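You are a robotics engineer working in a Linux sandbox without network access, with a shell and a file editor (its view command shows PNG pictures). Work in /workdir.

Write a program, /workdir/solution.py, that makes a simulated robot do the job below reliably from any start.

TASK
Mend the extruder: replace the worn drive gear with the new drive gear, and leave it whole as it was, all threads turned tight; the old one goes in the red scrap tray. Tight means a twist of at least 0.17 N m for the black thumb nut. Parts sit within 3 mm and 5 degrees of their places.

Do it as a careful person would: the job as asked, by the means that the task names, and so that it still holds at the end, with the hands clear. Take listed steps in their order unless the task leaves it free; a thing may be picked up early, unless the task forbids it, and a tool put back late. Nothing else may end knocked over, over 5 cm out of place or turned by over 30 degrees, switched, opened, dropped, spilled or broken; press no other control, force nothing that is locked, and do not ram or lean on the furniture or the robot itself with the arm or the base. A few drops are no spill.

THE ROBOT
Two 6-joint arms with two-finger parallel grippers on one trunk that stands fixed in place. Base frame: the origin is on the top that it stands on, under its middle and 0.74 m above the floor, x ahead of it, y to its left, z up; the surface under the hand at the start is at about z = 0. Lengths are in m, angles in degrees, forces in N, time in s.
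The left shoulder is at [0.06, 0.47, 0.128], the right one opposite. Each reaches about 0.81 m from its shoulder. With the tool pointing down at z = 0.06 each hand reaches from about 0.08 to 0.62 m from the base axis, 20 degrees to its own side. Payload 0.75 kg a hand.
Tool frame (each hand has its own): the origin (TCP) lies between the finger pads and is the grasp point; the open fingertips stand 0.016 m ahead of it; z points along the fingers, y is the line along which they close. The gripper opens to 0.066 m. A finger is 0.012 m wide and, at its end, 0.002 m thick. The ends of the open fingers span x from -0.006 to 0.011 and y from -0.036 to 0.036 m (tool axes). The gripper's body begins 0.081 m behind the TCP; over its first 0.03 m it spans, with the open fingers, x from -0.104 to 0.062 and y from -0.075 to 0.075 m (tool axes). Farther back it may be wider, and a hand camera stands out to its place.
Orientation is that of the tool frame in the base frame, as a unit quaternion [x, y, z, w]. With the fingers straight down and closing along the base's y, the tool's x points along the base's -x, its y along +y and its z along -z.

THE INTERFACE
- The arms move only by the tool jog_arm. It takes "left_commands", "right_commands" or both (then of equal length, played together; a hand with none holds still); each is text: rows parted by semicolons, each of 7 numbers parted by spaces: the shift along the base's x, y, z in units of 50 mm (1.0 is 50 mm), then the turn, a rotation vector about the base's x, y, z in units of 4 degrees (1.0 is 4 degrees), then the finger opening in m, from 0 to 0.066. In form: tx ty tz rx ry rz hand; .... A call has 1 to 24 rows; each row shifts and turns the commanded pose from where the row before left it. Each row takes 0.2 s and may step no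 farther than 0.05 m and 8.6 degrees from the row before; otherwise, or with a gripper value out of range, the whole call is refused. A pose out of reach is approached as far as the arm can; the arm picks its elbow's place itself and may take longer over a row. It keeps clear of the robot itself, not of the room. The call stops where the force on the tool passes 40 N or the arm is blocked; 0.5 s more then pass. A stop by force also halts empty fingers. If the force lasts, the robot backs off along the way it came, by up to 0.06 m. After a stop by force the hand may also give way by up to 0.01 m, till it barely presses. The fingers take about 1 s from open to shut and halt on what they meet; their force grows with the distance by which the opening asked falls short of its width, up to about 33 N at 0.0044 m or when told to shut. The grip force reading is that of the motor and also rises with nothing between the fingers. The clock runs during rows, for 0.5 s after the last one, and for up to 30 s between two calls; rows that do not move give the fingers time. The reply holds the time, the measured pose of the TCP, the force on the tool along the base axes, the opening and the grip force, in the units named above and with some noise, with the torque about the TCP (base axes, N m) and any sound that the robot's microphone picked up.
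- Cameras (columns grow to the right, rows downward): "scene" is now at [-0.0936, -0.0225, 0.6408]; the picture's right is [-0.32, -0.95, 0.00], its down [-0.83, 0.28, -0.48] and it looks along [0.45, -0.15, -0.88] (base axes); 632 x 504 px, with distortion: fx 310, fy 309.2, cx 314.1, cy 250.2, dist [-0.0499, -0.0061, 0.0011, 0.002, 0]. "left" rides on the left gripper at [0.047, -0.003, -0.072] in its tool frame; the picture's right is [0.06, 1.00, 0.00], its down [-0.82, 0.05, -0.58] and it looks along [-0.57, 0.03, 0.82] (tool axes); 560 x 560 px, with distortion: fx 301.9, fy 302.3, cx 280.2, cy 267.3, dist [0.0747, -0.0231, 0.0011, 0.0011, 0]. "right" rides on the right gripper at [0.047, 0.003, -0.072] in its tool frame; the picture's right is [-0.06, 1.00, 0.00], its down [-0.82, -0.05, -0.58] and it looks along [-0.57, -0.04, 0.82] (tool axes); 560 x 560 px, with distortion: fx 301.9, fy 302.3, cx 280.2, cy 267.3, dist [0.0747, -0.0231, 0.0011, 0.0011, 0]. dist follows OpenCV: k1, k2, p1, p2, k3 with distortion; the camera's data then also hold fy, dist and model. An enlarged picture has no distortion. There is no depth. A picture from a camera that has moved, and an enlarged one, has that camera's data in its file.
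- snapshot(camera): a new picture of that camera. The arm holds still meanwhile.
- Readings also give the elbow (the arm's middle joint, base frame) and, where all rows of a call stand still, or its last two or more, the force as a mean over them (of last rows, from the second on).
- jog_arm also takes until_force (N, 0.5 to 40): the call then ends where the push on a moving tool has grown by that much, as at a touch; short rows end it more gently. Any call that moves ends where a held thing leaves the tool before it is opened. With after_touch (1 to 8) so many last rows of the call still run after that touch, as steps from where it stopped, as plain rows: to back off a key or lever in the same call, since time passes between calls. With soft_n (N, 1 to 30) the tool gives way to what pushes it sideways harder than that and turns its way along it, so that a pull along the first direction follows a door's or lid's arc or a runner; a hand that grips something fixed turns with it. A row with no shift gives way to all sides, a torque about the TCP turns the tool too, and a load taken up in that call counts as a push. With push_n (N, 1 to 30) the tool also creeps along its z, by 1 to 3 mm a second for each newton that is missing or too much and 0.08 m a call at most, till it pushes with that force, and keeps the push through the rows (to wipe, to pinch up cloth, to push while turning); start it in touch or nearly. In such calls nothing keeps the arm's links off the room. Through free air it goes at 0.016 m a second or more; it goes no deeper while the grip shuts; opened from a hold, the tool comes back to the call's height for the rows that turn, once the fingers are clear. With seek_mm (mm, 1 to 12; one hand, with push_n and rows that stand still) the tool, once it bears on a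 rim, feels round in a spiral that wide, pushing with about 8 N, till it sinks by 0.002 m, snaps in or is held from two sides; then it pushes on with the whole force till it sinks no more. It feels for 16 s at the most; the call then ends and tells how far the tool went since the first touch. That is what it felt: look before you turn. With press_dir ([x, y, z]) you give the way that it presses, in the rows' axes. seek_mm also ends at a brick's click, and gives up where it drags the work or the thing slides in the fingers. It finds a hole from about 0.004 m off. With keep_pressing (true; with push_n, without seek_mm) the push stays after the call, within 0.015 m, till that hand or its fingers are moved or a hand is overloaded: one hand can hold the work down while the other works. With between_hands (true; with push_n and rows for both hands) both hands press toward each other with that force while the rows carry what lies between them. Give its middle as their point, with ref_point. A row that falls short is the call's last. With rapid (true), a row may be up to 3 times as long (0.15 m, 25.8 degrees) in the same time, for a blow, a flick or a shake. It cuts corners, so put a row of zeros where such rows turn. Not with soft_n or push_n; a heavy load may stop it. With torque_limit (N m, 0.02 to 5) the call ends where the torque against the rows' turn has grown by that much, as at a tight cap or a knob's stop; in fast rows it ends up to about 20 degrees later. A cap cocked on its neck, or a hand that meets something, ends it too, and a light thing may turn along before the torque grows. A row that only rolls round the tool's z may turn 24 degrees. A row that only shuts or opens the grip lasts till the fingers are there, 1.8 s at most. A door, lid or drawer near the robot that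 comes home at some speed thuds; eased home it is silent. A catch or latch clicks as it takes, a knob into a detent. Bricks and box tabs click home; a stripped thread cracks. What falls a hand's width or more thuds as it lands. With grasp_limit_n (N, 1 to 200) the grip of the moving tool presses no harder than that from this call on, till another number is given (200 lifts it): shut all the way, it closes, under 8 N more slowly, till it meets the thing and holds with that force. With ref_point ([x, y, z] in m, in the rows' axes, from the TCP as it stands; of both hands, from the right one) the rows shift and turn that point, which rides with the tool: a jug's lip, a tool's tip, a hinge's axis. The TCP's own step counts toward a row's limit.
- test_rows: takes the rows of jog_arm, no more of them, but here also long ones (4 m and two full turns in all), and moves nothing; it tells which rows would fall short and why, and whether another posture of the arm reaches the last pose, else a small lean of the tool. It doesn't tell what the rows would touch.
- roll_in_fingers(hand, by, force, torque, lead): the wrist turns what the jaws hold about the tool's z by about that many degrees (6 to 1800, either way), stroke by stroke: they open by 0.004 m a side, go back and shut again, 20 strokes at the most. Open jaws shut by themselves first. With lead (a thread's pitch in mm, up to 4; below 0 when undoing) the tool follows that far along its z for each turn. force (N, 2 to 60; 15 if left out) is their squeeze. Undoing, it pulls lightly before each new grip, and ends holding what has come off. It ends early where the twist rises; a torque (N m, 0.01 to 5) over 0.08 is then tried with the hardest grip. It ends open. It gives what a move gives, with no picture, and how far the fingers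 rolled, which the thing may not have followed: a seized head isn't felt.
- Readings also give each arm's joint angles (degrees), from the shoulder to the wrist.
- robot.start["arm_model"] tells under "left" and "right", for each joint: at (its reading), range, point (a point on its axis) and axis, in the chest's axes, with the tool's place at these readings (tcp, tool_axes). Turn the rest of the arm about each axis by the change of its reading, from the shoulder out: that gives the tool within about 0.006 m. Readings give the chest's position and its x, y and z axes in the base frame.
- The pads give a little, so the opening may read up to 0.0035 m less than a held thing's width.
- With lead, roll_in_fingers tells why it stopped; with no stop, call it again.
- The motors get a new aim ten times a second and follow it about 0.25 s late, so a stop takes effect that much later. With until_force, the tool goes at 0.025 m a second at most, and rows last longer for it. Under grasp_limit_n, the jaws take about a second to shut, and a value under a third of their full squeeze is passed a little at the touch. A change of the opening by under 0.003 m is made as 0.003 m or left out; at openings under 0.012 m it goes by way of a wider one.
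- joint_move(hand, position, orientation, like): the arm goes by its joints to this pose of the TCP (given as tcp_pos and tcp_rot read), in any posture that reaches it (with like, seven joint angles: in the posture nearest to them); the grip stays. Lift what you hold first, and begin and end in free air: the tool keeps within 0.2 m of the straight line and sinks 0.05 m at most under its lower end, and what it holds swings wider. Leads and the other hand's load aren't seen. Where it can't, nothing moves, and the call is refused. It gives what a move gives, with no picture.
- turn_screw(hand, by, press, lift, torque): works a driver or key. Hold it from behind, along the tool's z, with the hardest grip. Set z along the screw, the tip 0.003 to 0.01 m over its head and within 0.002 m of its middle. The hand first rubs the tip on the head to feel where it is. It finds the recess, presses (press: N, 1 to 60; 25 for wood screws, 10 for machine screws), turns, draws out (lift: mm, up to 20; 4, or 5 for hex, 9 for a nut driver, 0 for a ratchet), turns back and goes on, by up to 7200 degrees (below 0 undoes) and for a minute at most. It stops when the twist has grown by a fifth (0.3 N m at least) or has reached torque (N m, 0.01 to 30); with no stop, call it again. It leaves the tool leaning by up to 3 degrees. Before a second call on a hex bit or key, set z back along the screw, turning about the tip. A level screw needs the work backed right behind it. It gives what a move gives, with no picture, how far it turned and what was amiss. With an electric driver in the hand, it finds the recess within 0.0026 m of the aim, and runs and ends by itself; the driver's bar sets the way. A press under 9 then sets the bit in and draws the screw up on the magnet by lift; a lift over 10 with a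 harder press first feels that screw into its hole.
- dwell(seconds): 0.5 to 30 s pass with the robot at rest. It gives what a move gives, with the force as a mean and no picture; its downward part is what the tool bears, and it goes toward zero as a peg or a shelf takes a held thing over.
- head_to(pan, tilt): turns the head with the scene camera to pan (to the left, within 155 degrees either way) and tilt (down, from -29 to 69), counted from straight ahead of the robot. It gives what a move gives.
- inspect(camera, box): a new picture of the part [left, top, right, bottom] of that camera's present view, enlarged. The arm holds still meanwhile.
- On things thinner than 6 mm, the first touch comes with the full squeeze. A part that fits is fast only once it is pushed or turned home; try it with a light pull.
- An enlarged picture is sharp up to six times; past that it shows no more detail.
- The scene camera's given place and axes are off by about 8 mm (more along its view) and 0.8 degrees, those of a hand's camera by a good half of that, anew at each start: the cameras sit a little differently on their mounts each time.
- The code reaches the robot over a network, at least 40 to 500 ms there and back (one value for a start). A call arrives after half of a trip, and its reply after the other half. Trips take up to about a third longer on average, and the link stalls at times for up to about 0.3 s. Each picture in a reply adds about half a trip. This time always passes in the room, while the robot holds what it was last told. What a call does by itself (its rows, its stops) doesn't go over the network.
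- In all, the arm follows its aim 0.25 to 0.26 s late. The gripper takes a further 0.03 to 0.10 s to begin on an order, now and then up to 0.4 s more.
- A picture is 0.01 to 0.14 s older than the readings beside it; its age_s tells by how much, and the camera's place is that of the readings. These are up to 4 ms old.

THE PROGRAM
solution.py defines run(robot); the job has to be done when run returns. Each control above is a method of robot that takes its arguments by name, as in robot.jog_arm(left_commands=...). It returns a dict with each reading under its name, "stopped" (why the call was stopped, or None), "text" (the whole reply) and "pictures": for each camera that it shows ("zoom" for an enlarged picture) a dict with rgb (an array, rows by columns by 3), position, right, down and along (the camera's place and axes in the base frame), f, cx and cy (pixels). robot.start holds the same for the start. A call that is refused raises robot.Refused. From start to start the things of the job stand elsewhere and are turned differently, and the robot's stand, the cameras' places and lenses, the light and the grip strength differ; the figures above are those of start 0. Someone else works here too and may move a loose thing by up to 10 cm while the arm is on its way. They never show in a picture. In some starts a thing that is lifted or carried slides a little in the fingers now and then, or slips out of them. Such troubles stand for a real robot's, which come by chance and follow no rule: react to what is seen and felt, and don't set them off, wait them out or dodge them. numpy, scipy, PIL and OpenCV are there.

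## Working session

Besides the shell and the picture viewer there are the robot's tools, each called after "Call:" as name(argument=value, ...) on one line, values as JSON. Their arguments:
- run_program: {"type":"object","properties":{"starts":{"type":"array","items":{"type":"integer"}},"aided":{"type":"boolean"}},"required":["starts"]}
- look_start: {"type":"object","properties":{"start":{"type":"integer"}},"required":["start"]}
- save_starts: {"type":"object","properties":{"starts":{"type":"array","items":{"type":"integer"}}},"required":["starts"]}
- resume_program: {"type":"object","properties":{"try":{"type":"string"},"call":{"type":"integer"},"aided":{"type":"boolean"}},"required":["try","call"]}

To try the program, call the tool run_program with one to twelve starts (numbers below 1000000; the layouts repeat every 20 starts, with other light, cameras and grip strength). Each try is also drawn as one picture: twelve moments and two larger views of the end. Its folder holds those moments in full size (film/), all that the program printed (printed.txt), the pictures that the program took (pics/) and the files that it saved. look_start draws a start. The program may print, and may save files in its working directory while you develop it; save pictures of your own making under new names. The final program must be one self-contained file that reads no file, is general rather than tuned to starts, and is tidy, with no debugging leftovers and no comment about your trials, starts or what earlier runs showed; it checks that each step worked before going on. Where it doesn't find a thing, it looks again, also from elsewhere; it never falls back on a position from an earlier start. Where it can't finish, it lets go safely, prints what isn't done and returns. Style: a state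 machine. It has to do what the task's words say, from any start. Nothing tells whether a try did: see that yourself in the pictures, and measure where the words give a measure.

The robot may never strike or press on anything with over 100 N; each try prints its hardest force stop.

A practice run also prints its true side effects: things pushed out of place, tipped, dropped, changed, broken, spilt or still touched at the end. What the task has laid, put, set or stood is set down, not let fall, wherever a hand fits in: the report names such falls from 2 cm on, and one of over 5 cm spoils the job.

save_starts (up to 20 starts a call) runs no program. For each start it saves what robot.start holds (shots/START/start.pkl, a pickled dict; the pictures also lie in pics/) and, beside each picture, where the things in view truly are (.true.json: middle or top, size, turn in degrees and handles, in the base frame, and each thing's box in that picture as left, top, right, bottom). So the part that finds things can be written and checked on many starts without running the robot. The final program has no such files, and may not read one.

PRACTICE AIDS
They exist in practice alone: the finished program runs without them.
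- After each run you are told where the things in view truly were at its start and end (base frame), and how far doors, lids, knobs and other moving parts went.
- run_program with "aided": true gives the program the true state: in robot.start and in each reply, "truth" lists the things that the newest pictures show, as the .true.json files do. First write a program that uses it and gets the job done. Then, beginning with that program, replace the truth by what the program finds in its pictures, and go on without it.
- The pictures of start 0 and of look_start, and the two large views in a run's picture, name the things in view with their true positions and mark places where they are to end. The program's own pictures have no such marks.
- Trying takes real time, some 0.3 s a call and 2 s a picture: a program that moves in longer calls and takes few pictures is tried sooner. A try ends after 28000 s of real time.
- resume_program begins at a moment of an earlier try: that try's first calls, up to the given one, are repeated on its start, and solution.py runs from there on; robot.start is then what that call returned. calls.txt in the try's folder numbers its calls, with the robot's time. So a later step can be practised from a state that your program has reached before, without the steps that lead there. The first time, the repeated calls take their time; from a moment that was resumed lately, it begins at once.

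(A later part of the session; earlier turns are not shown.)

View /workdir/tmp/m.png

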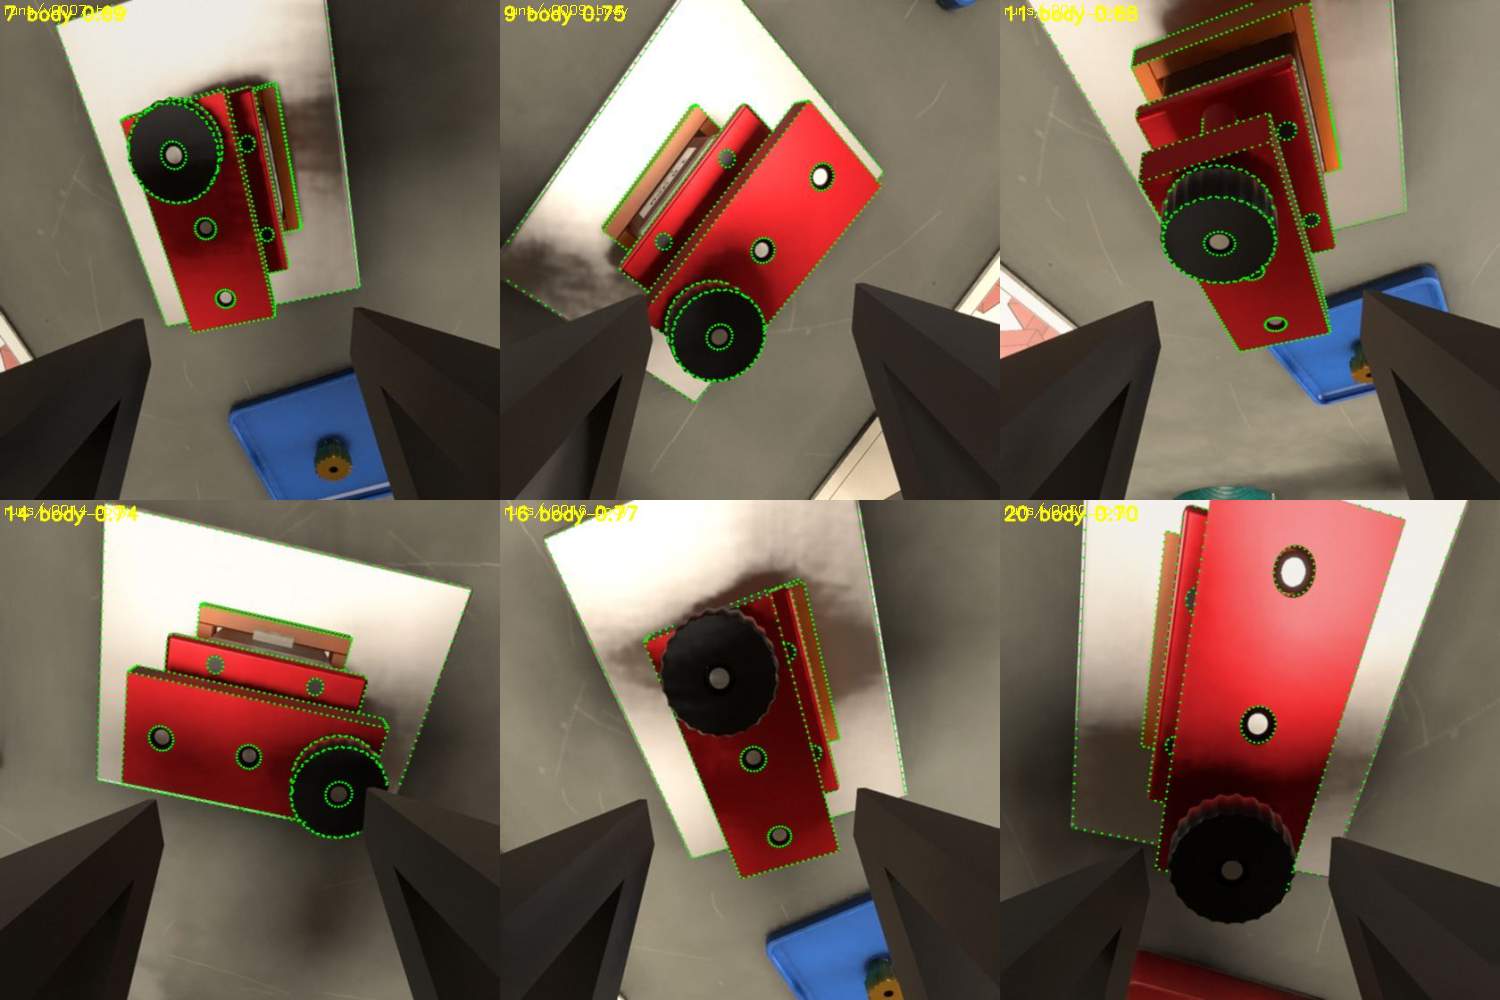

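```bash
cd /workdir; ls; wc -l src/*.py devrun.py; cat mk.sh; cat src/a_geometry.py src/b_vision.py
```

```text
an1.py
an10.py
an11.py
an12.py
an13.py
an14.py
an15.py
an16.py
an17.py
an2.py
an3.py
an4.py
an5.py
an6.py
an7.py
an8.py
an9.py
calib.py
ctl.py
ctl_old.py
dev.py
devlib.py
devrun.py
exp.py
exp1.py
job0.py
kin.py
link.py
load.py
mk.sh
models.py
mont.py
pics
plot.py
runs
shots
solution.py
src
start0
t1.py
tmp
vis.py
   94 src/a_geometry.py
  285 src/b_vision.py
  100 src/c_things.py
  215 src/d_arm.py
  562 src/e_job.py
   88 devrun.py
 1344 total
# usage: sh mk.sh final | sh mk.sh 'RESUME=(27,100);MAXSET=1'
cd /workdir
cat src/[a-z]_*.py > solution.py
if [ "$1" != final ]; then cat devrun.py >> solution.py; echo "$1" >> solution.py; fi
python3 -c "import solution"
"""Replace the extruder's worn drive gear with the new one.

The scene camera finds the things; the hand cameras then fit edge models to them,
which also calibrates each arm. A state machine takes the extruder apart, scraps the
worn gear and rebuilds the stack, looking before and after every step.

Poses are 4x4 matrices in metres. Angles are in degrees, small lengths in millimetres.
"""
from dataclasses import dataclass
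from functools import cached_property

import cv2
import numpy as np
from numpy.linalg import inv, norm
from scipy.spatial import ConvexHull
from scipy.spatial.transform import Rotation

MM = 1e-3


class Setback(Exception):
    """A step did not go as it should; the job regroups and looks again."""


# ------------------------------------------------------------------ geometry

def turn(vector):
    return Rotation.from_rotvec(vector, degrees=True).as_matrix()


def rotvec(matrix):
    return Rotation.from_matrix(matrix).as_rotvec(degrees=True)


def pose(rotation=np.eye(3), position=(0, 0, 0)):
    T = np.eye(4)
    T[:3, :3], T[:3, 3] = rotation, position
    return T


def at(x=0, y=0, z=0):
    return pose(position=np.array([x, y, z]) * MM)


def turned(x=0, y=0, z=0):
    return pose(turn([x, y, z]))


def upright(position, yaw):
    return pose(turn([0, 0, yaw]), position)


def raised(T, millimetres):
    return at(z=millimetres) @ T


def apply(T, points):
    return np.asarray(points) @ T[:3, :3].T + T[:3, 3]


def unit(vectors):
    return vectors / norm(vectors, axis=-1, keepdims=True)


def gap(A, B):
    """The shift (mm) and turn (degrees) from pose A to pose B, along the outer axes."""
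    return np.r_[(B[:3, 3] - A[:3, 3]) / MM, rotvec(B[:3, :3] @ A[:3, :3].T)]


def moved(T, step):
    return pose(turn(step[3:]) @ T[:3, :3], T[:3, 3] + step[:3] * MM)


def heading(T):
    return np.degrees(np.arctan2(T[1, 0] - T[0, 1], T[0, 0] + T[1, 1]))


def tilt(T):
    return np.degrees(np.arccos(np.clip(T[2, 2], -1, 1)))


def wrapped(angle):
    return (angle + 180) % 360 - 180


def angle_about(axis, a, b):
    """The turn about the axis that takes direction a towards direction b."""
    return np.degrees(np.arctan2(axis @ np.cross(a, b), a @ b - (a @ axis) * (b @ axis)))


def variances(*sigmas):
    return np.diag(np.square(np.hstack(sigmas).astype(float)))


# ------------------------------------------------------------------ vision

class View:
    """A picture without distortion, with the pose of its camera and what blocks its sight."""
    COARSE = 3

    def __init__(self, picture):
        rgb = np.ascontiguousarray(picture["rgb"])
        self.f, self.centre = picture["f"], np.array([picture["cx"], picture["cy"]], float)
        if picture.get("dist") is not None:
            ideal = np.array([[self.f, 0, self.centre[0]], [0, self.f, self.centre[1]], [0, 0, 1]])
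            lens = ideal.copy()
            lens[1, 1] = picture["fy"]
            rgb = cv2.undistort(rgb, lens, np.array(picture["dist"], float), None, ideal)
        self.rgb, self.size = rgb, np.array(rgb.shape[1::-1])
        self.image = cv2.GaussianBlur(np.sqrt(rgb.astype(np.float32) + 8) * 16, (0, 0), 0.9)
        axes = np.array([picture["right"], picture["down"], picture["along"]]).T
        self.pose = pose(Rotation.from_matrix(axes).as_matrix(), picture["position"])
        self.blockers = []

    @property
    def eye(self):
        return self.pose[:3, 3]

    def project(self, points):
        local = apply(inv(self.pose), points)
        return local[..., :2] / np.maximum(local[..., 2:], 1e-3) * self.f + self.centre

    def rays(self, pixels):
        flat = (np.asarray(pixels, float) - self.centre) / self.f
        return unit(np.insert(flat, 2, 1, axis=-1) @ self.pose[:3, :3].T)

    def at_height(self, pixels, z):
        rays = self.rays(pixels)
        return self.eye + rays * (z - self.eye[2]) / np.minimum(rays[..., 2:], -0.05)

    @cached_property
    def edge_maps(self):
        """Coarse maps of edge strength, one for each of twelve directions."""
        small = cv2.resize(self.image, None, fx=1 / self.COARSE, fy=1 / self.COARSE, interpolation=cv2.INTER_AREA)
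        gx, gy = cv2.Sobel(small, cv2.CV_32F, 1, 0) / 8, cv2.Sobel(small, cv2.CV_32F, 0, 1) / 8
        size = norm(np.hypot(gx, gy), axis=2)
        maps = []
        for angle in np.arange(12) * np.pi / 12:
            along = norm(gx * np.cos(angle) + gy * np.sin(angle), axis=2)
            maps.append(cv2.GaussianBlur((along / (size + 1e-3)) ** 8 * size ** 2 / (size ** 2 + 100), (0, 0), 1))
        return np.array(maps, np.float32)

    @cached_property
    def balanced(self):
        """The picture scaled so that the grey of the table is (1, 1, 1)."""
        rgb = cv2.GaussianBlur(self.rgb.astype(np.float32), (0, 0), 0.7)
        grey = (rgb.min(axis=2) > 0.6 * rgb.max(axis=2)) & (rgb.max(axis=2) > 70)
        return (rgb + 4) / (np.median(rgb[grey], axis=0) + 4 if grey.any() else 128)

    def patches(self, colour, z):
        """Centre and side lengths (mm, longer first) of each patch of a colour that lies at height z."""
        mask = colour(*np.moveaxis(self.balanced, 2, 0)).astype(np.uint8)
        mask = cv2.morphologyEx(mask, cv2.MORPH_CLOSE, np.ones((3, 3), np.uint8))
        found = []
        for outline in cv2.findContours(mask, cv2.RETR_EXTERNAL, cv2.CHAIN_APPROX_NONE)[0]:
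            if len(outline) >= 8:
                points = self.at_height(outline[:, 0], z)[:, :2] / MM
                centre, sides, _ = cv2.minAreaRect(points.astype(np.float32))
                found.append((np.r_[np.array(centre) * MM, z], np.sort(sides)[::-1]))
        return found


class Shape:
    """Edges to look for in a picture, and convex solids that hide edges. Built in millimetres."""

    def __init__(self):
        self.solids, self.marks, self.tubes, self.bores = [], [], [], []

    def solid(self, corners):
        self.solids.append(ConvexHull(np.array(corners, float) * MM).equations)

    def line(self, a, b, face1=(0, 0, 0), face2=(0, 0, 0), radius=0, step=1.5, trim=0.8):
        """An edge between two faces, given by their normals; it may be rounded."""
        a, b = np.array(a, float), np.array(b, float)
        length, along = norm(b - a), unit(b - a)
        for u in np.linspace(trim, length - trim, max(2, int((length - 2 * trim) / step))):
            self.marks.append([*(a + u * along) * MM, *along, *face1, *face2, radius * MM, 1])

    def box(self, low, high, radius=0, step=1.5, edges=True):
        ends, inset = np.array([low, high], float), 0.15 + 0.35 * radius
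        self.solid(np.stack(np.meshgrid(*(ends + [[inset], [-inset]]).T), -1).reshape(-1, 3))
        for axis, i, j in np.ndindex(3 * edges, 2, 2):
            u, v = (axis + 1) % 3, (axis + 2) % 3
            face1, face2 = np.eye(3)[u] * (2 * i - 1), np.eye(3)[v] * (2 * j - 1)
            edge = ends.copy()
            edge[:, u], edge[:, v] = ends[i, u], ends[j, v]
            self.line(*(edge - radius * (face1 + face2)), face1, face2, radius, step, 0.8 + radius)

    def ring(self, x, y, z, radius, count=24, weight=1):
        for a in np.arange(count) * 2 * np.pi / count:
            point = np.array([x + radius * np.cos(a), y + radius * np.sin(a), z]) * MM
            self.marks.append([*point, -np.sin(a), np.cos(a), 0, 0, 0, 0, 0, 0, 0, 0, weight])

    def rod(self, x, y, z0, z1, radius, weight=1):
        self.solid([[x + (radius - 0.1) * np.cos(a), y + (radius - 0.1) * np.sin(a), z]
                    for a in np.arange(16) * np.pi / 8 for z in (z0 + 0.1, z1 - 0.1)])
        for z in np.linspace(z0 + 0.7, z1 - 0.7, max(2, int((z1 - z0) / 1.5))) if weight else ():
            self.tubes.append([x * MM, y * MM, z * MM, radius * MM, weight])

    def bore(self, x, z0, z1, radius, weight=1):
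        """A hole right through: its upper rim, and the lower one as far as it shows inside."""
        self.ring(x, 0, z1, radius, weight=weight)
        self.bores.append([x * MM, z0 * MM, z1 * MM, radius * MM, weight])

    def star(self, teeth, root, tip, z0, z1, step):
        a = np.arange(2 * teeth) * np.pi / teeth
        corners = np.c_[np.cos(a), np.sin(a), 0 * a] * np.tile([tip, root], teeth)[:, None]
        for p, q in zip(corners, np.roll(corners, -1, axis=0)):
            flank = unit(np.cross(q - p, [0, 0, 1]))
            self.line(p + [0, 0, z1], q + [0, 0, z1], step=step, trim=0.6)
            self.line(p + [0, 0, z0], q + [0, 0, z0], flank, (0, 0, -1), step=step, trim=0.6)
        self.rod(0, 0, z0, z1, root, weight=0)

    def hides(self, eye, points, margin=0):
        hidden = np.zeros(len(points), bool)
        for planes in self.solids:
            start, rate = planes[:, :3] @ eye + planes[:, 3] - margin, (points - eye) @ planes[:, :3].T
            with np.errstate(divide="ignore", invalid="ignore"):
                t = -start / rate
            enter, leave = np.where(rate < 0, t, 0).max(axis=1), np.where(rate > 0, t, 1).min(axis=1)
            hidden |= np.maximum(enter, 0) < np.minimum(leave, 1)
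        return hidden

    def edges(self, eye):
        """Rows of point, direction and weight for the edges that show from the eye."""
        marks = np.array(self.marks)
        points, along, face1, face2 = (marks[:, k:k + 3] for k in (0, 3, 6, 9))
        sight = unit(eye - points)
        front1, front2 = (sight * face1).sum(axis=1), (sight * face2).sum(axis=1)
        shows = ~face1.any(axis=1) | (front1 * front2 < 0) | ((marks[:, 12] == 0) & (front1 > 0) & (front2 > 0))
        side = unit(np.cross(along, sight))
        side *= np.sign((side * (face1 + face2)).sum(axis=1, keepdims=True))
        rows = [np.c_[points + side * marks[:, 12:13], along, marks[:, 13]][shows]]
        if self.tubes:
            tubes = np.array(self.tubes)
            towards = eye[:2] - tubes[:, :2]
            c = np.minimum(tubes[:, 3:4] / norm(towards, axis=1, keepdims=True), 1)
            for sign in (1, -1):
                rim = unit(towards) * c + sign * unit(towards)[:, ::-1] * [-1, 1] * np.sqrt(1 - c * c)
                rows.append(np.c_[tubes[:, :2] + rim * tubes[:, 3:4], tubes[:, 2],
                                  np.tile([0, 0, 1], (len(tubes), 1)), tubes[:, 4]][c[:, 0] < 0.5])
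        rows = np.vstack(rows)
        rows = [rows[~self.hides(eye, rows[:, :3])]]
        a = np.arange(24) * np.pi / 12
        for x, z0, z1, radius, weight in self.bores:
            rim = np.c_[x + radius * np.cos(a), radius * np.sin(a), z0 + 0 * a]
            mouth = rim + (eye - rim) * (z1 - z0) / (eye[2] - z0)
            inside = (np.hypot(mouth[:, 0] - x, mouth[:, 1]) < radius - 0.3 * MM) & (eye[2] > z1)
            rows.append(np.c_[rim, -np.sin(a), np.cos(a), 0 * a, weight + 0 * a][inside])
        return np.vstack(rows)


def joined(*members):
    """One shape from several, each given with its shift."""
    whole = Shape()
    for shape, T in members:
        shift = T[:3, 3]
        whole.solids += [np.c_[planes[:, :3], planes[:, 3] - planes[:, :3] @ shift] for planes in shape.solids]
        whole.marks += [[*(row[:3] + shift), *row[3:]] for row in shape.marks]
        whole.tubes += [[*(row[:3] + shift), *row[3:]] for row in shape.tubes]
    return whole


def visible(view, shape, T, blockers):
    eye = apply(inv(T), view.eye)
    rows = shape.edges(eye)
    points = apply(T, rows[:, :3])
    pixels = view.project(points)
    shows = ((pixels > 4) & (pixels < view.size - 5)).all(axis=1)
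    shows &= norm(np.cross(rows[:, 3:6], unit(eye - rows[:, :3])), axis=1) > 0.15
    for blocker, B in [*view.blockers, *blockers]:
        shows &= ~blocker.hides(apply(inv(B), view.eye), apply(inv(B), points), 0.7 * MM)
    return rows[shows, :3], rows[shows, 3:6], rows[shows, 6]


def in_picture(view, T, points, along):
    pixels = view.project(apply(T, points))
    tangents = unit(view.project(apply(T, points + 1e-4 * along)) - pixels)
    return pixels, tangents, tangents[:, ::-1] * [-1, 1]


def nearest_edges(view, pixels, tangents, normals, sigma):
    """Distance along each normal to the likeliest edge in the picture, and its strength (0 to 1)."""
    reach = int(np.ceil(2.5 * sigma)) + 1
    steps = np.arange(-reach - 2, reach + 3)[None, :, None] * normals[:, None]
    profile = 0
    for offset in (-2, 0, 2):
        grid = ((pixels + offset * tangents)[:, None] + steps).astype(np.float32)
        profile = profile + cv2.remap(view.image, grid, None, cv2.INTER_LINEAR, borderMode=cv2.BORDER_REPLICATE) / 3
    slope = norm(profile[:, 2:] - profile[:, :-2], axis=2) / 2
    a, b, c = slope[:, :-2], slope[:, 1:-1], slope[:, 2:]
    distance = np.arange(-reach, reach + 1) + np.clip(0.5 * (a - c) / np.minimum(a - 2 * b + c, -1e-6), -0.5, 0.5)
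    strength = np.where((b >= a) & (b > c), b * b / (b * b + 36), 0)
    best = np.arange(len(pixels)), np.argmax(strength * np.exp(-distance ** 2 / (2 * sigma ** 2)), axis=1)
    return distance[best], strength[best]


@dataclass
class Search:
    """A shape to be found in a view near a guessed pose.

    The doubt gives the spread of the guess about the pivot, along and about the shape's
    own axes. Every fit returns a pose and the share of the edges that it explains.
    """
    view: View
    shape: Shape
    guess: np.ndarray
    pivot: np.ndarray
    doubt: tuple
    blockers: tuple = ()

    def fit(self, T, sigmas=(10, 7, 5, 3.5, 2.5, 2, 1.5, 1.5)):
        view, pivot = self.view, self.pivot
        prior = 1 / np.r_[np.array(self.doubt[:3]) * MM, np.radians(self.doubt[3:])] ** 2
        for k, sigma in enumerate(sigmas):
            if k % 3 == 0:
                points, along, weights = visible(view, self.shape, T, self.blockers)
                if len(points) < 25:
                    return T, 0.0
            pixels, tangents, normals = in_picture(view, T, points, along)
            distance, strength = nearest_edges(view, pixels, tangents, normals, sigma)
            to_camera = inv(view.pose) @ T
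            local = apply(to_camera, points)
            slope = np.c_[normals, -(normals * local[:, :2]).sum(axis=1) / local[:, 2]] * view.f / local[:, 2:]
            slope = slope @ to_camera[:3, :3]
            J = np.c_[slope, np.cross(points - pivot, slope)]
            X = inv(self.guess) @ T
            strayed = np.r_[apply(X, pivot) - pivot, np.radians(rotvec(X[:3, :3]))]
            step = np.zeros(6)
            for scale in (sigma, 0.7 * sigma, 0.5 * sigma):
                w = weights * strength / (1 + ((distance - J @ step) / scale) ** 2) ** 2 / max(2, sigma) ** 2
                step = np.linalg.solve(J.T @ (J * w[:, None]) + np.diag(prior), J.T @ (w * distance) - prior * strayed)
            R = turn(np.degrees(step[3:]))
            T = T @ pose(R, pivot - R @ pivot + step[:3])
        return T, float(np.average(strength * np.exp(-(distance - J @ step) ** 2 / 2.9), weights=weights))

    def shifts(self, T, reach, count):
        """Poses shifted across the picture, by up to reach mm, where the outline meets edges; each with a merit."""
        view, k = self.view, View.COARSE
        points, along, weights = visible(view, self.shape, T, self.blockers)
        if len(points) < 25:
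            return []
        pixels, _, normals = in_picture(view, T, points, along)
        middle = apply(T, self.pivot)
        distance = norm(middle - view.eye)
        r = int(min(reach * MM / distance * view.f, 240) / k) + 1
        maps = np.pad(view.edge_maps, ((0, 0), (r + 1, r + 1), (r + 1, r + 1)), constant_values=0.1)
        directions = np.round(np.arctan2(normals[:, 1], normals[:, 0]) / np.pi * 12).astype(int) % 12
        merit = np.zeros((2 * r + 1, 2 * r + 1), np.float32)
        for (x, y), d, w in zip(np.round((pixels - 1) / k).astype(int) + 1, directions, weights / weights.sum()):
            merit += w * maps[d, y:y + 2 * r + 1, x:x + 2 * r + 1]
        peaks = np.argwhere(merit >= cv2.dilate(merit, np.ones((5, 5))))
        found = []
        for y, x in sorted(peaks, key=lambda p: -merit[p[0], p[1]])[:count]:
            ray = view.rays(view.project(middle) + (np.array([x, y]) - r) * k)
            found.append((pose(position=view.eye + ray * distance - middle) @ T, merit[y, x]))
        return found

    def scan(self, starts, reach, count=6):
        """The best fit among the likeliest shifts of several starting poses."""
        shifted = [found for T in starts for found in self.shifts(T, reach, max(2, count // len(starts)))]
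        fits = [self.fit(T) for T, _ in sorted(shifted, key=lambda found: -found[1])[:count]]
        return max(fits, key=lambda found: found[1], default=(self.guess, 0.0))

    def swung(self, T, x=0, y=0, z=0):
        return T @ pose(position=self.pivot) @ turned(x, y, z) @ pose(position=-self.pivot)

    def locate(self, reach, good=0.68, rounds=8):
        """Fit from the guess, then from ever more starts round it until the fit is good."""
        random, best = np.random.default_rng(0), self.fit(self.guess)
        for k in range(rounds):
            if best[1] > good:
                break
            base, spread = (best[0], 0.3) if k % 3 == 2 else (self.guess, 0.8)
            starts = [self.swung(base, *random.normal(size=3) * self.doubt[3:] * spread) for _ in range(5)]
            best = max(best, self.scan([base, *starts], reach, 5), key=lambda found: found[1])
        return self.fit(best[0], (3, 2, 1.5, 1.5))
```

```bash
cd /workdir; cat src/c_things.py src/d_arm.py
```

```text
# ------------------------------------------------------------------ the things

PAD = 3.5            # middle of the finger pads along the tool's x
TIPS = 16            # the fingertips along the tool's z
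MIDDLE = at(z=80)    # middle of the stack, in the extruder's frame


def body_shape():
    """The extruder without its loose parts; x runs from the pin past the shaft to the stud."""
    shape = Shape()
    shape.box((-65, -50, 0), (65, 50, 11.6), radius=0.6, step=3)
    shape.box((-27.35, -27.35, 11.6), (27.35, 27.35, 22.4))
    shape.box((-21, -21, 8), (21, 21, 52), edges=False)
    shape.box((-31.05, -21, 51.8), (31.05, 21, 57.7), radius=1.4)
    for x, y in ((1, 1), (1, -1), (-1, 1), (-1, -1)):
        shape.ring(15.55 * x, 15.55 * y, 58.2, 2.42, 12)
    for x, radius, foot, top in ((-24, 3.05, 79.5, 87.9), (0, 2.55, 62, 87.9), (24, 3.05, 79.5, 102.4)):
        shape.rod(x, 0, foot, top - 3, radius)
        shape.ring(x, 0, top, 1.95, 16)
    for x in (-24, 24):
        shape.rod(x, 0, 58, 78.8, 4.5, weight=0.3)
    shape.ring(-12.9, 0, 64, 4.7, weight=0.5)
    return shape


def cover_shape():
    shape = Shape()
    shape.box((-34, -15, 0), (34, 15, 10))
    for x in (-24, 0, 24):
        shape.bore(x, 0, 10, 3.25)
    return shape


def nut_shape():
    shape = Shape()
    shape.star(24, 11.6, 12.25, 4.4, 14, step=0.5)
    shape.bore(0, 0, 14, 3.3)
    return shape


def gear_shape():
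    shape = Shape()
    shape.star(17, 9.05, 10.8, 8.3, 20, step=0.7)
    shape.bore(0, 0, 20, 2.75, weight=2)
    shape.rod(0, 0, 0, 8, 7, weight=0)
    return shape


def finger_shape(opening):
    shape = Shape()
    y = opening / MM / 2 - 0.05
    a, b, c = np.array([[PAD + 5.04, y, TIPS], [PAD - 5.04, y, TIPS], [PAD + 5.04, y + 1.6, TIPS]])
    inner, outer = np.array([-7.8, 2.2, -22]), np.array([4, 10.5, -22])
    roots = [b + 2.5 * inner, c + 2.5 * outer, a + [10, 5.5, -55], b + [-19.5, 26.25, -55]]
    for side in (-1, 1):
        mirror = np.array([1, side, 1])
        for start, end, step in ((a, b, 0.6), (a, c, 0.35), (b, b + inner, 1), (c, c + 0.7 * outer, 1)):
            shape.line(start * mirror, end * mirror, step=step, trim=step)
        shape.solid(np.array([a, b, c, *roots]) * mirror + [0, 0.1 * side, -0.1])
    return shape


def red(r, g, b):
    return (r > 1.5 * g) & (r > 1.35 * b)


def blue(r, g, b):
    return (b > 1.5 * r) & (b > 1.15 * g)


def gold(r, g, b):
    return (r > 1.7 * b) & (g > 1.3 * b) & (g > 0.5 * r)


def black(r, g, b):
    return np.maximum(np.maximum(r, g), b) < 0.5


@dataclass(eq=False)
class Part:
    name: str
    shape: Shape
    colour: object
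    seat: np.ndarray     # its pose in the extruder's frame
    entry: float         # height over the seat at which it meets the tip of its post
    height: float
    width: float         # between the fingers
    tips: float          # height of the fingertips when they grip it
    lean: float          # of the tool, by preference
    tooth: float = 0     # angle from tooth to tooth; none if it is not round


OVERHEAD = -28           # the lean that puts the hand's camera on the axis of what it holds
BODY = body_shape()
NUT = Part("thumb nut", nut_shape(), black, at(24, 0, 89), 13, 14, 23.4, 4.5, OVERHEAD, 15)
COVER = Part("cover", cover_shape(), red, at(0, 0, 79), 23, 10, 29.6, 2, 0)
WORN_GEAR = Part("worn gear", gear_shape(), red, at(0, 0, 58), 29.5, 20, 20.4, 9, 0, 360 / 17)
NEW_GEAR = Part("new gear", gear_shape(), gold, at(0, 0, 58), 29.5, 20, 20.4, 9, OVERHEAD, 360 / 17)


# ------------------------------------------------------------------ an arm

JOINTS = [0, 1, 3, 4, 5, 6]                   # the six that move
SHOULDER, ELBOW, PITCH, ROLL = 1, 2, 4, 5
ROW_UNITS = np.array([50, 50, 50, 4, 4, 4.0])
GRIPPER_LOW, GRIPPER_HIGH = np.array([-104, -75, -140]), np.array([62, 75, -81])


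class Arm:
    """Kinematics, calibration and motion of one arm.

    q holds the joint readings. The calibration (six joint offsets, then the shift and turn of
    the camera on its mount) makes true poses of them. The joints trail their aim by a bias
    and, in the direction of travel, by a dead band; both are learnt from every free move.
    """

    def __init__(self, robot, side):
        self.robot, self.side = robot, side
        model, chest = robot.start["arm_model"][side], np.array(robot.start["chest position"])
        self.zero, self.limits = np.array(model["at"])[JOINTS], np.array(model["range"])[JOINTS]
        self.points, self.axes = np.array(model["point"])[JOINTS] + chest, unit(np.array(model["axis"])[JOINTS])
        self.home = pose(Rotation.from_matrix(np.array(model["tool_axes"]).T).as_matrix(), model["tcp"] + chest)
        self.base = self.points[SHOULDER]
        self.calibration, self.calibrated = np.zeros(12), False
        self.lag = np.array([0, -1, -0.2, 0, 0, 0, 0.1, 1.15, 0.3, 0, 0, 0])
        self.lag_doubt = variances(0.08, 0.4, 0.3, 0.1, 0.1, 0.15, 0.05, 0.3, 0.15, 0, 0, 0)
        self.read(robot.start)
        self.opening = round(self.width * MM, 3)
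        self.aim, self.command = self.q, self.forward(self.q)[0]
        self.mount = inv(self.command) @ View(robot.start["pictures"][side]).pose

    def forward(self, q):
        """The tool's pose and the Jacobian (mm and degrees a degree) at these joint angles."""
        T, axes, points = np.eye(4), [], []
        for R, axis, point in zip(turn(self.axes * (q - self.zero)[:, None]), self.axes, self.points):
            axes.append(T[:3, :3] @ axis)
            points.append(apply(T, point))
            T = T @ pose(R, point - R @ point)
        T = T @ self.home
        return T, np.c_[np.radians(np.cross(axes, T[:3, 3] - points)) / MM, axes].T

    def inverse(self, T):
        """Joint readings that put the tool at T, or stretch the arm towards it."""
        a, elbow, wrist = self.axes, self.points[ELBOW], self.points[PITCH]
        upper, fore, target = elbow - self.base, wrist - elbow, apply(T @ inv(self.home), wrist) - self.base
        bend = (target @ target - upper @ upper - fore @ fore) / (2 * norm(upper) * norm(fore))
        d = np.zeros(6)
        d[2] = np.degrees(np.arccos(np.clip(bend, -1, 0.985))) - angle_about(a[2], upper, fore)
        d[0] = angle_about(a[0], upper + fore, target)
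        d[1] = angle_about(a[1], upper + turn(a[2] * d[2]) @ fore, turn(-a[0] * d[0]) @ target)
        rest = turn(-a[2] * d[2]) @ turn(-a[1] * d[1]) @ turn(-a[0] * d[0]) @ T[:3, :3] @ self.home[:3, :3].T
        d[4] = np.degrees(np.arccos(np.clip(a[3] @ rest @ a[5], -1, 1))) - angle_about(a[4], a[3], a[5])
        d[3] = angle_about(a[3], turn(a[4] * d[4]) @ a[5], rest @ a[5])
        d[5] = angle_about(a[5], a[4], turn(-a[4] * d[4]) @ turn(-a[3] * d[3]) @ rest @ a[4])
        return wrapped(self.zero + d - self.calibration[:6])

    def strain(self, T):
        """How awkward it is to hold the tool at T; infinite where the arm cannot."""
        q = self.inverse(T)
        slack = np.minimum(q - self.limits[:, 0], self.limits[:, 1] - q)
        if q[ELBOW] < 28 or q[PITCH] < 12 or slack.min() < 8:
            return np.inf
        return np.square(np.maximum([60 - q[ELBOW], q[ELBOW] - 130, 40 - q[PITCH], 30 - slack.min()], 0) / 12).sum()

    @property
    def pose(self):
        return self.forward(self.q + self.calibration[:6])[0]

    def roll(self, T=None):
        """The last joint's angle, now or at T, counted anticlockwise as seen from behind the tool."""
        return (self.q if T is None else self.inverse(T))[ROLL] * -np.sign(self.axes[ROLL] @ self.home[:3, 2])

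    def read(self, reply):
        q = np.array(reply[f"{self.side}_joint angles"])[JOINTS]
        T = pose(Rotation.from_quat(reply[f"{self.side}_tcp_rot"]).as_matrix(), reply[f"{self.side}_tcp_pos"])
        self.q = q + self.correction(q, T, np.full(6, 0.04))
        self.width = reply[f"{self.side}_opening"] / MM
        self.twist = reply[f"{self.side}_wrist_torque"][2]

    def correction(self, q, T, freedom):
        """The change of q, of about the given size for each joint, that brings the tool closer to T."""
        F, J = self.forward(q)
        return np.linalg.solve(J.T @ J / 0.01 + np.diag(freedom ** -2.0), J.T @ gap(F, T) / 0.01)

    def send(self, aims, hold=2, **options):
        """Jog through these joint aims, then hold still. Returns why the call was stopped, if it was."""
        rows, T = [], self.command
        for q in aims:
            N = self.forward(q)[0]
            step = gap(T, N)
            for left in range(int(max(norm(step[:3]) / 49, norm(step[3:]) / 8.5)) + 1, 0, -1):
                rows.append(np.round(gap(T, N) / left / ROW_UNITS, 3))
                T = moved(T, rows[-1] * ROW_UNITS)
        rows += [np.zeros(6)] * hold
        for k in range(0, len(rows), 24):
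            text = ";".join(" ".join(f"{v:.4f}" for v in (*row, self.opening)) for row in rows[k:k + 24])
            reply = self.robot.jog_arm(**{f"{self.side}_commands": text}, **options)
            self.read(reply)
            if reply["stopped"]:
                self.aim, self.command = self.q, self.forward(self.q)[0]
                self.lag_doubt[:6, :6] += np.eye(6) * 0.3 ** 2
                return reply["stopped"]
        if aims:
            self.aim, self.command = aims[-1], T
        return None

    def follow(self, way, free, **options):
        """Drive the joints through these readings, making up for their lag."""
        start = q = self.q
        bias, band = self.lag[:6], np.maximum(self.lag[6:], 0)
        side, run, aims = np.clip((self.aim - q - bias) / (band + 1e-6), -1, 1), np.zeros(6), []
        for goal in way:
            step = goal - q
            new_side = np.where(abs(step) > 0.02, np.sign(step), 0)
            if np.abs((new_side - side) * band).max() > 0.4:
                aims.append(q + bias + new_side * band)
            aims.append(goal + bias + new_side * band)
            q, side, run = goal, new_side, np.where(run * step < 0, 0, run) + step
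        stopped = self.send(aims, **options)
        drift = min(0.4, 0.03 + 0.01 * np.abs(self.q - start)[:ROLL].max())
        self.lag_doubt[:6, :6] += variances(np.array([0.3, 1, 0.6, 0.3, 0.5, 0.5]) * drift)
        if free and not stopped:
            to_joints, H = inv(self.forward(self.q)[1]), np.c_[np.eye(6), np.diag(side)]
            noise = to_joints @ variances(0.5, 0.5, 0.5, 0.2, 0.2, 0.2) @ to_joints.T
            noise += variances(np.where(np.abs(run) > 0.15, 0, band) + 0.03)
            gain = self.lag_doubt @ H.T @ inv(H @ self.lag_doubt @ H.T + noise)
            self.lag = self.lag + gain @ (self.aim - self.q - H @ self.lag)
            self.lag_doubt = self.lag_doubt - gain @ H @ self.lag_doubt
        return stopped

    def route(self, stops, step=25):
        """Joint readings along straight lines through the stops, at most step mm apart."""
        offsets, way, here, poses = self.calibration[:6], [self.q], self.pose[:3, 3], []
        for T in stops:
            q0, q1, shift = way[-1], self.inverse(T), T[:3, 3] - here
            count = int(max(norm(shift) / MM / step, np.abs(q1 - q0).max() / 8)) + 1
            for u in np.arange(1, count + 1) / count:
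                poses.append(pose(self.forward(q0 + u * (q1 - q0) + offsets)[0][:3, :3], here + u * shift))
                way.append(self.inverse(poses[-1]))
            here = T[:3, 3]
        way, freedom = np.array(way[1:]), np.full(6, 2.0)
        if np.abs(way[:, SHOULDER] - self.q[SHOULDER]).max() < 0.4:    # not worth crossing its dead band
            way[:, SHOULDER], freedom[SHOULDER] = self.q[SHOULDER], 1e-4
        return [q + self.correction(q + offsets, T, freedom) for q, T in zip(way, poses)]

    def go(self, *stops, step=25):
        """Move through free air."""
        stopped = self.follow(self.route(stops, step), free=True)
        if stopped:
            raise Setback(f"the {self.side} arm was stopped: {stopped}")

    def push(self, *stops, step=3, **options):
        """Move while in touch with something. Returns why the move was stopped, if it was."""
        return self.follow(self.route(stops, step), free=False, **options)

    def settle(self, T, across=0.7, height=1.2, tries=8):
        """Go to T, and again until the tool rests that close (mm) to it."""
        for _ in range(tries):
            miss = gap(self.pose, T)
            if norm(miss[:2]) < across and abs(miss[2]) < height and norm(miss[3:]) < 1.2:
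                return
            self.go(T, step=8)

    def set_fingers(self, millimetres):
        self.opening = millimetres * MM
        self.send([], hold=3 if millimetres else 1)

    def camera(self, q, calibration):
        return self.forward(q + calibration[:6])[0] @ moved(self.mount, calibration[6:])

    def look(self, point=None, half=280):
        """A view of so many pixels to each side of a point; without a point, of the whole picture."""
        camera = self.camera(self.q, self.calibration)
        local = np.array([0, 0, 1]) if point is None else apply(inv(camera), point)
        x, y = np.clip(local[:2] / local[2] * 302 + [280, 267], half, 560 - half).astype(int).tolist()
        view = View(self.robot.inspect(camera=self.side, box=[x - half, y - half, x + half, y + half])["pictures"]["zoom"])
        view.pose, view.blockers = camera, [(finger_shape(self.width * MM), self.pose)]
        return view

    def sight_fingers(self):
        """Where the camera sees the point between the fingertips, in its own frame."""
        tip = np.array([PAD, 0, TIPS]) * MM
        view = self.look(apply(self.pose, tip), 150)
        fingers, view.blockers = view.blockers[0][0], []
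        T, score = Search(view, fingers, self.pose, self.mount[:3, 3], (4, 4, 4, 0.1, 0.1, 0.1)).scan([self.pose], 14)
        if score < 0.35:
            raise Setback(f"the {self.side} camera does not see its fingers")
        return apply(inv(view.pose) @ T, tip)

    def calibrate(self, tip, sightings, extruder, doubt):
        """Fit the calibration to the fingertips and to sightings (q, pose in the camera) of the extruder.

        Returns the extruder's pose and how badly the sightings agree with it.
        """
        sigmas = np.array([2, 1.5, 1.5, 2.5, 2.5, 2.5, 3, 3, 3, 0.4, 0.4, 0.4, doubt, doubt, 1.5])

        def placed(x):
            return upright(np.r_[extruder[:2, 3] + x[12:14] * MM, 0], heading(extruder) + x[14])

        def misses(x):
            rows = [x / sigmas, (apply(moved(self.mount, x[6:12]), tip) / MM - [PAD, 0, TIPS]) / [0.2, 0.2, 0.3]]
            for q, seen in sightings:
                miss = gap(placed(x) @ MIDDLE, self.camera(q, x[:12]) @ seen @ MIDDLE)
                rows.append(miss / [0.3, 0.3, 0.6, 0.15, 0.15, 0.12])
            return np.hstack(rows)

        x = np.zeros(15)
        for _ in range(4):
            miss = misses(x)
            J = np.array([misses(x + d) - miss for d in 1e-3 * np.eye(15)]).T / 1e-3
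            x = x - np.linalg.lstsq(J, miss, rcond=None)[0]
        self.calibration = x[:12]
        return placed(x), np.sqrt(np.mean(misses(x) ** 2))
```

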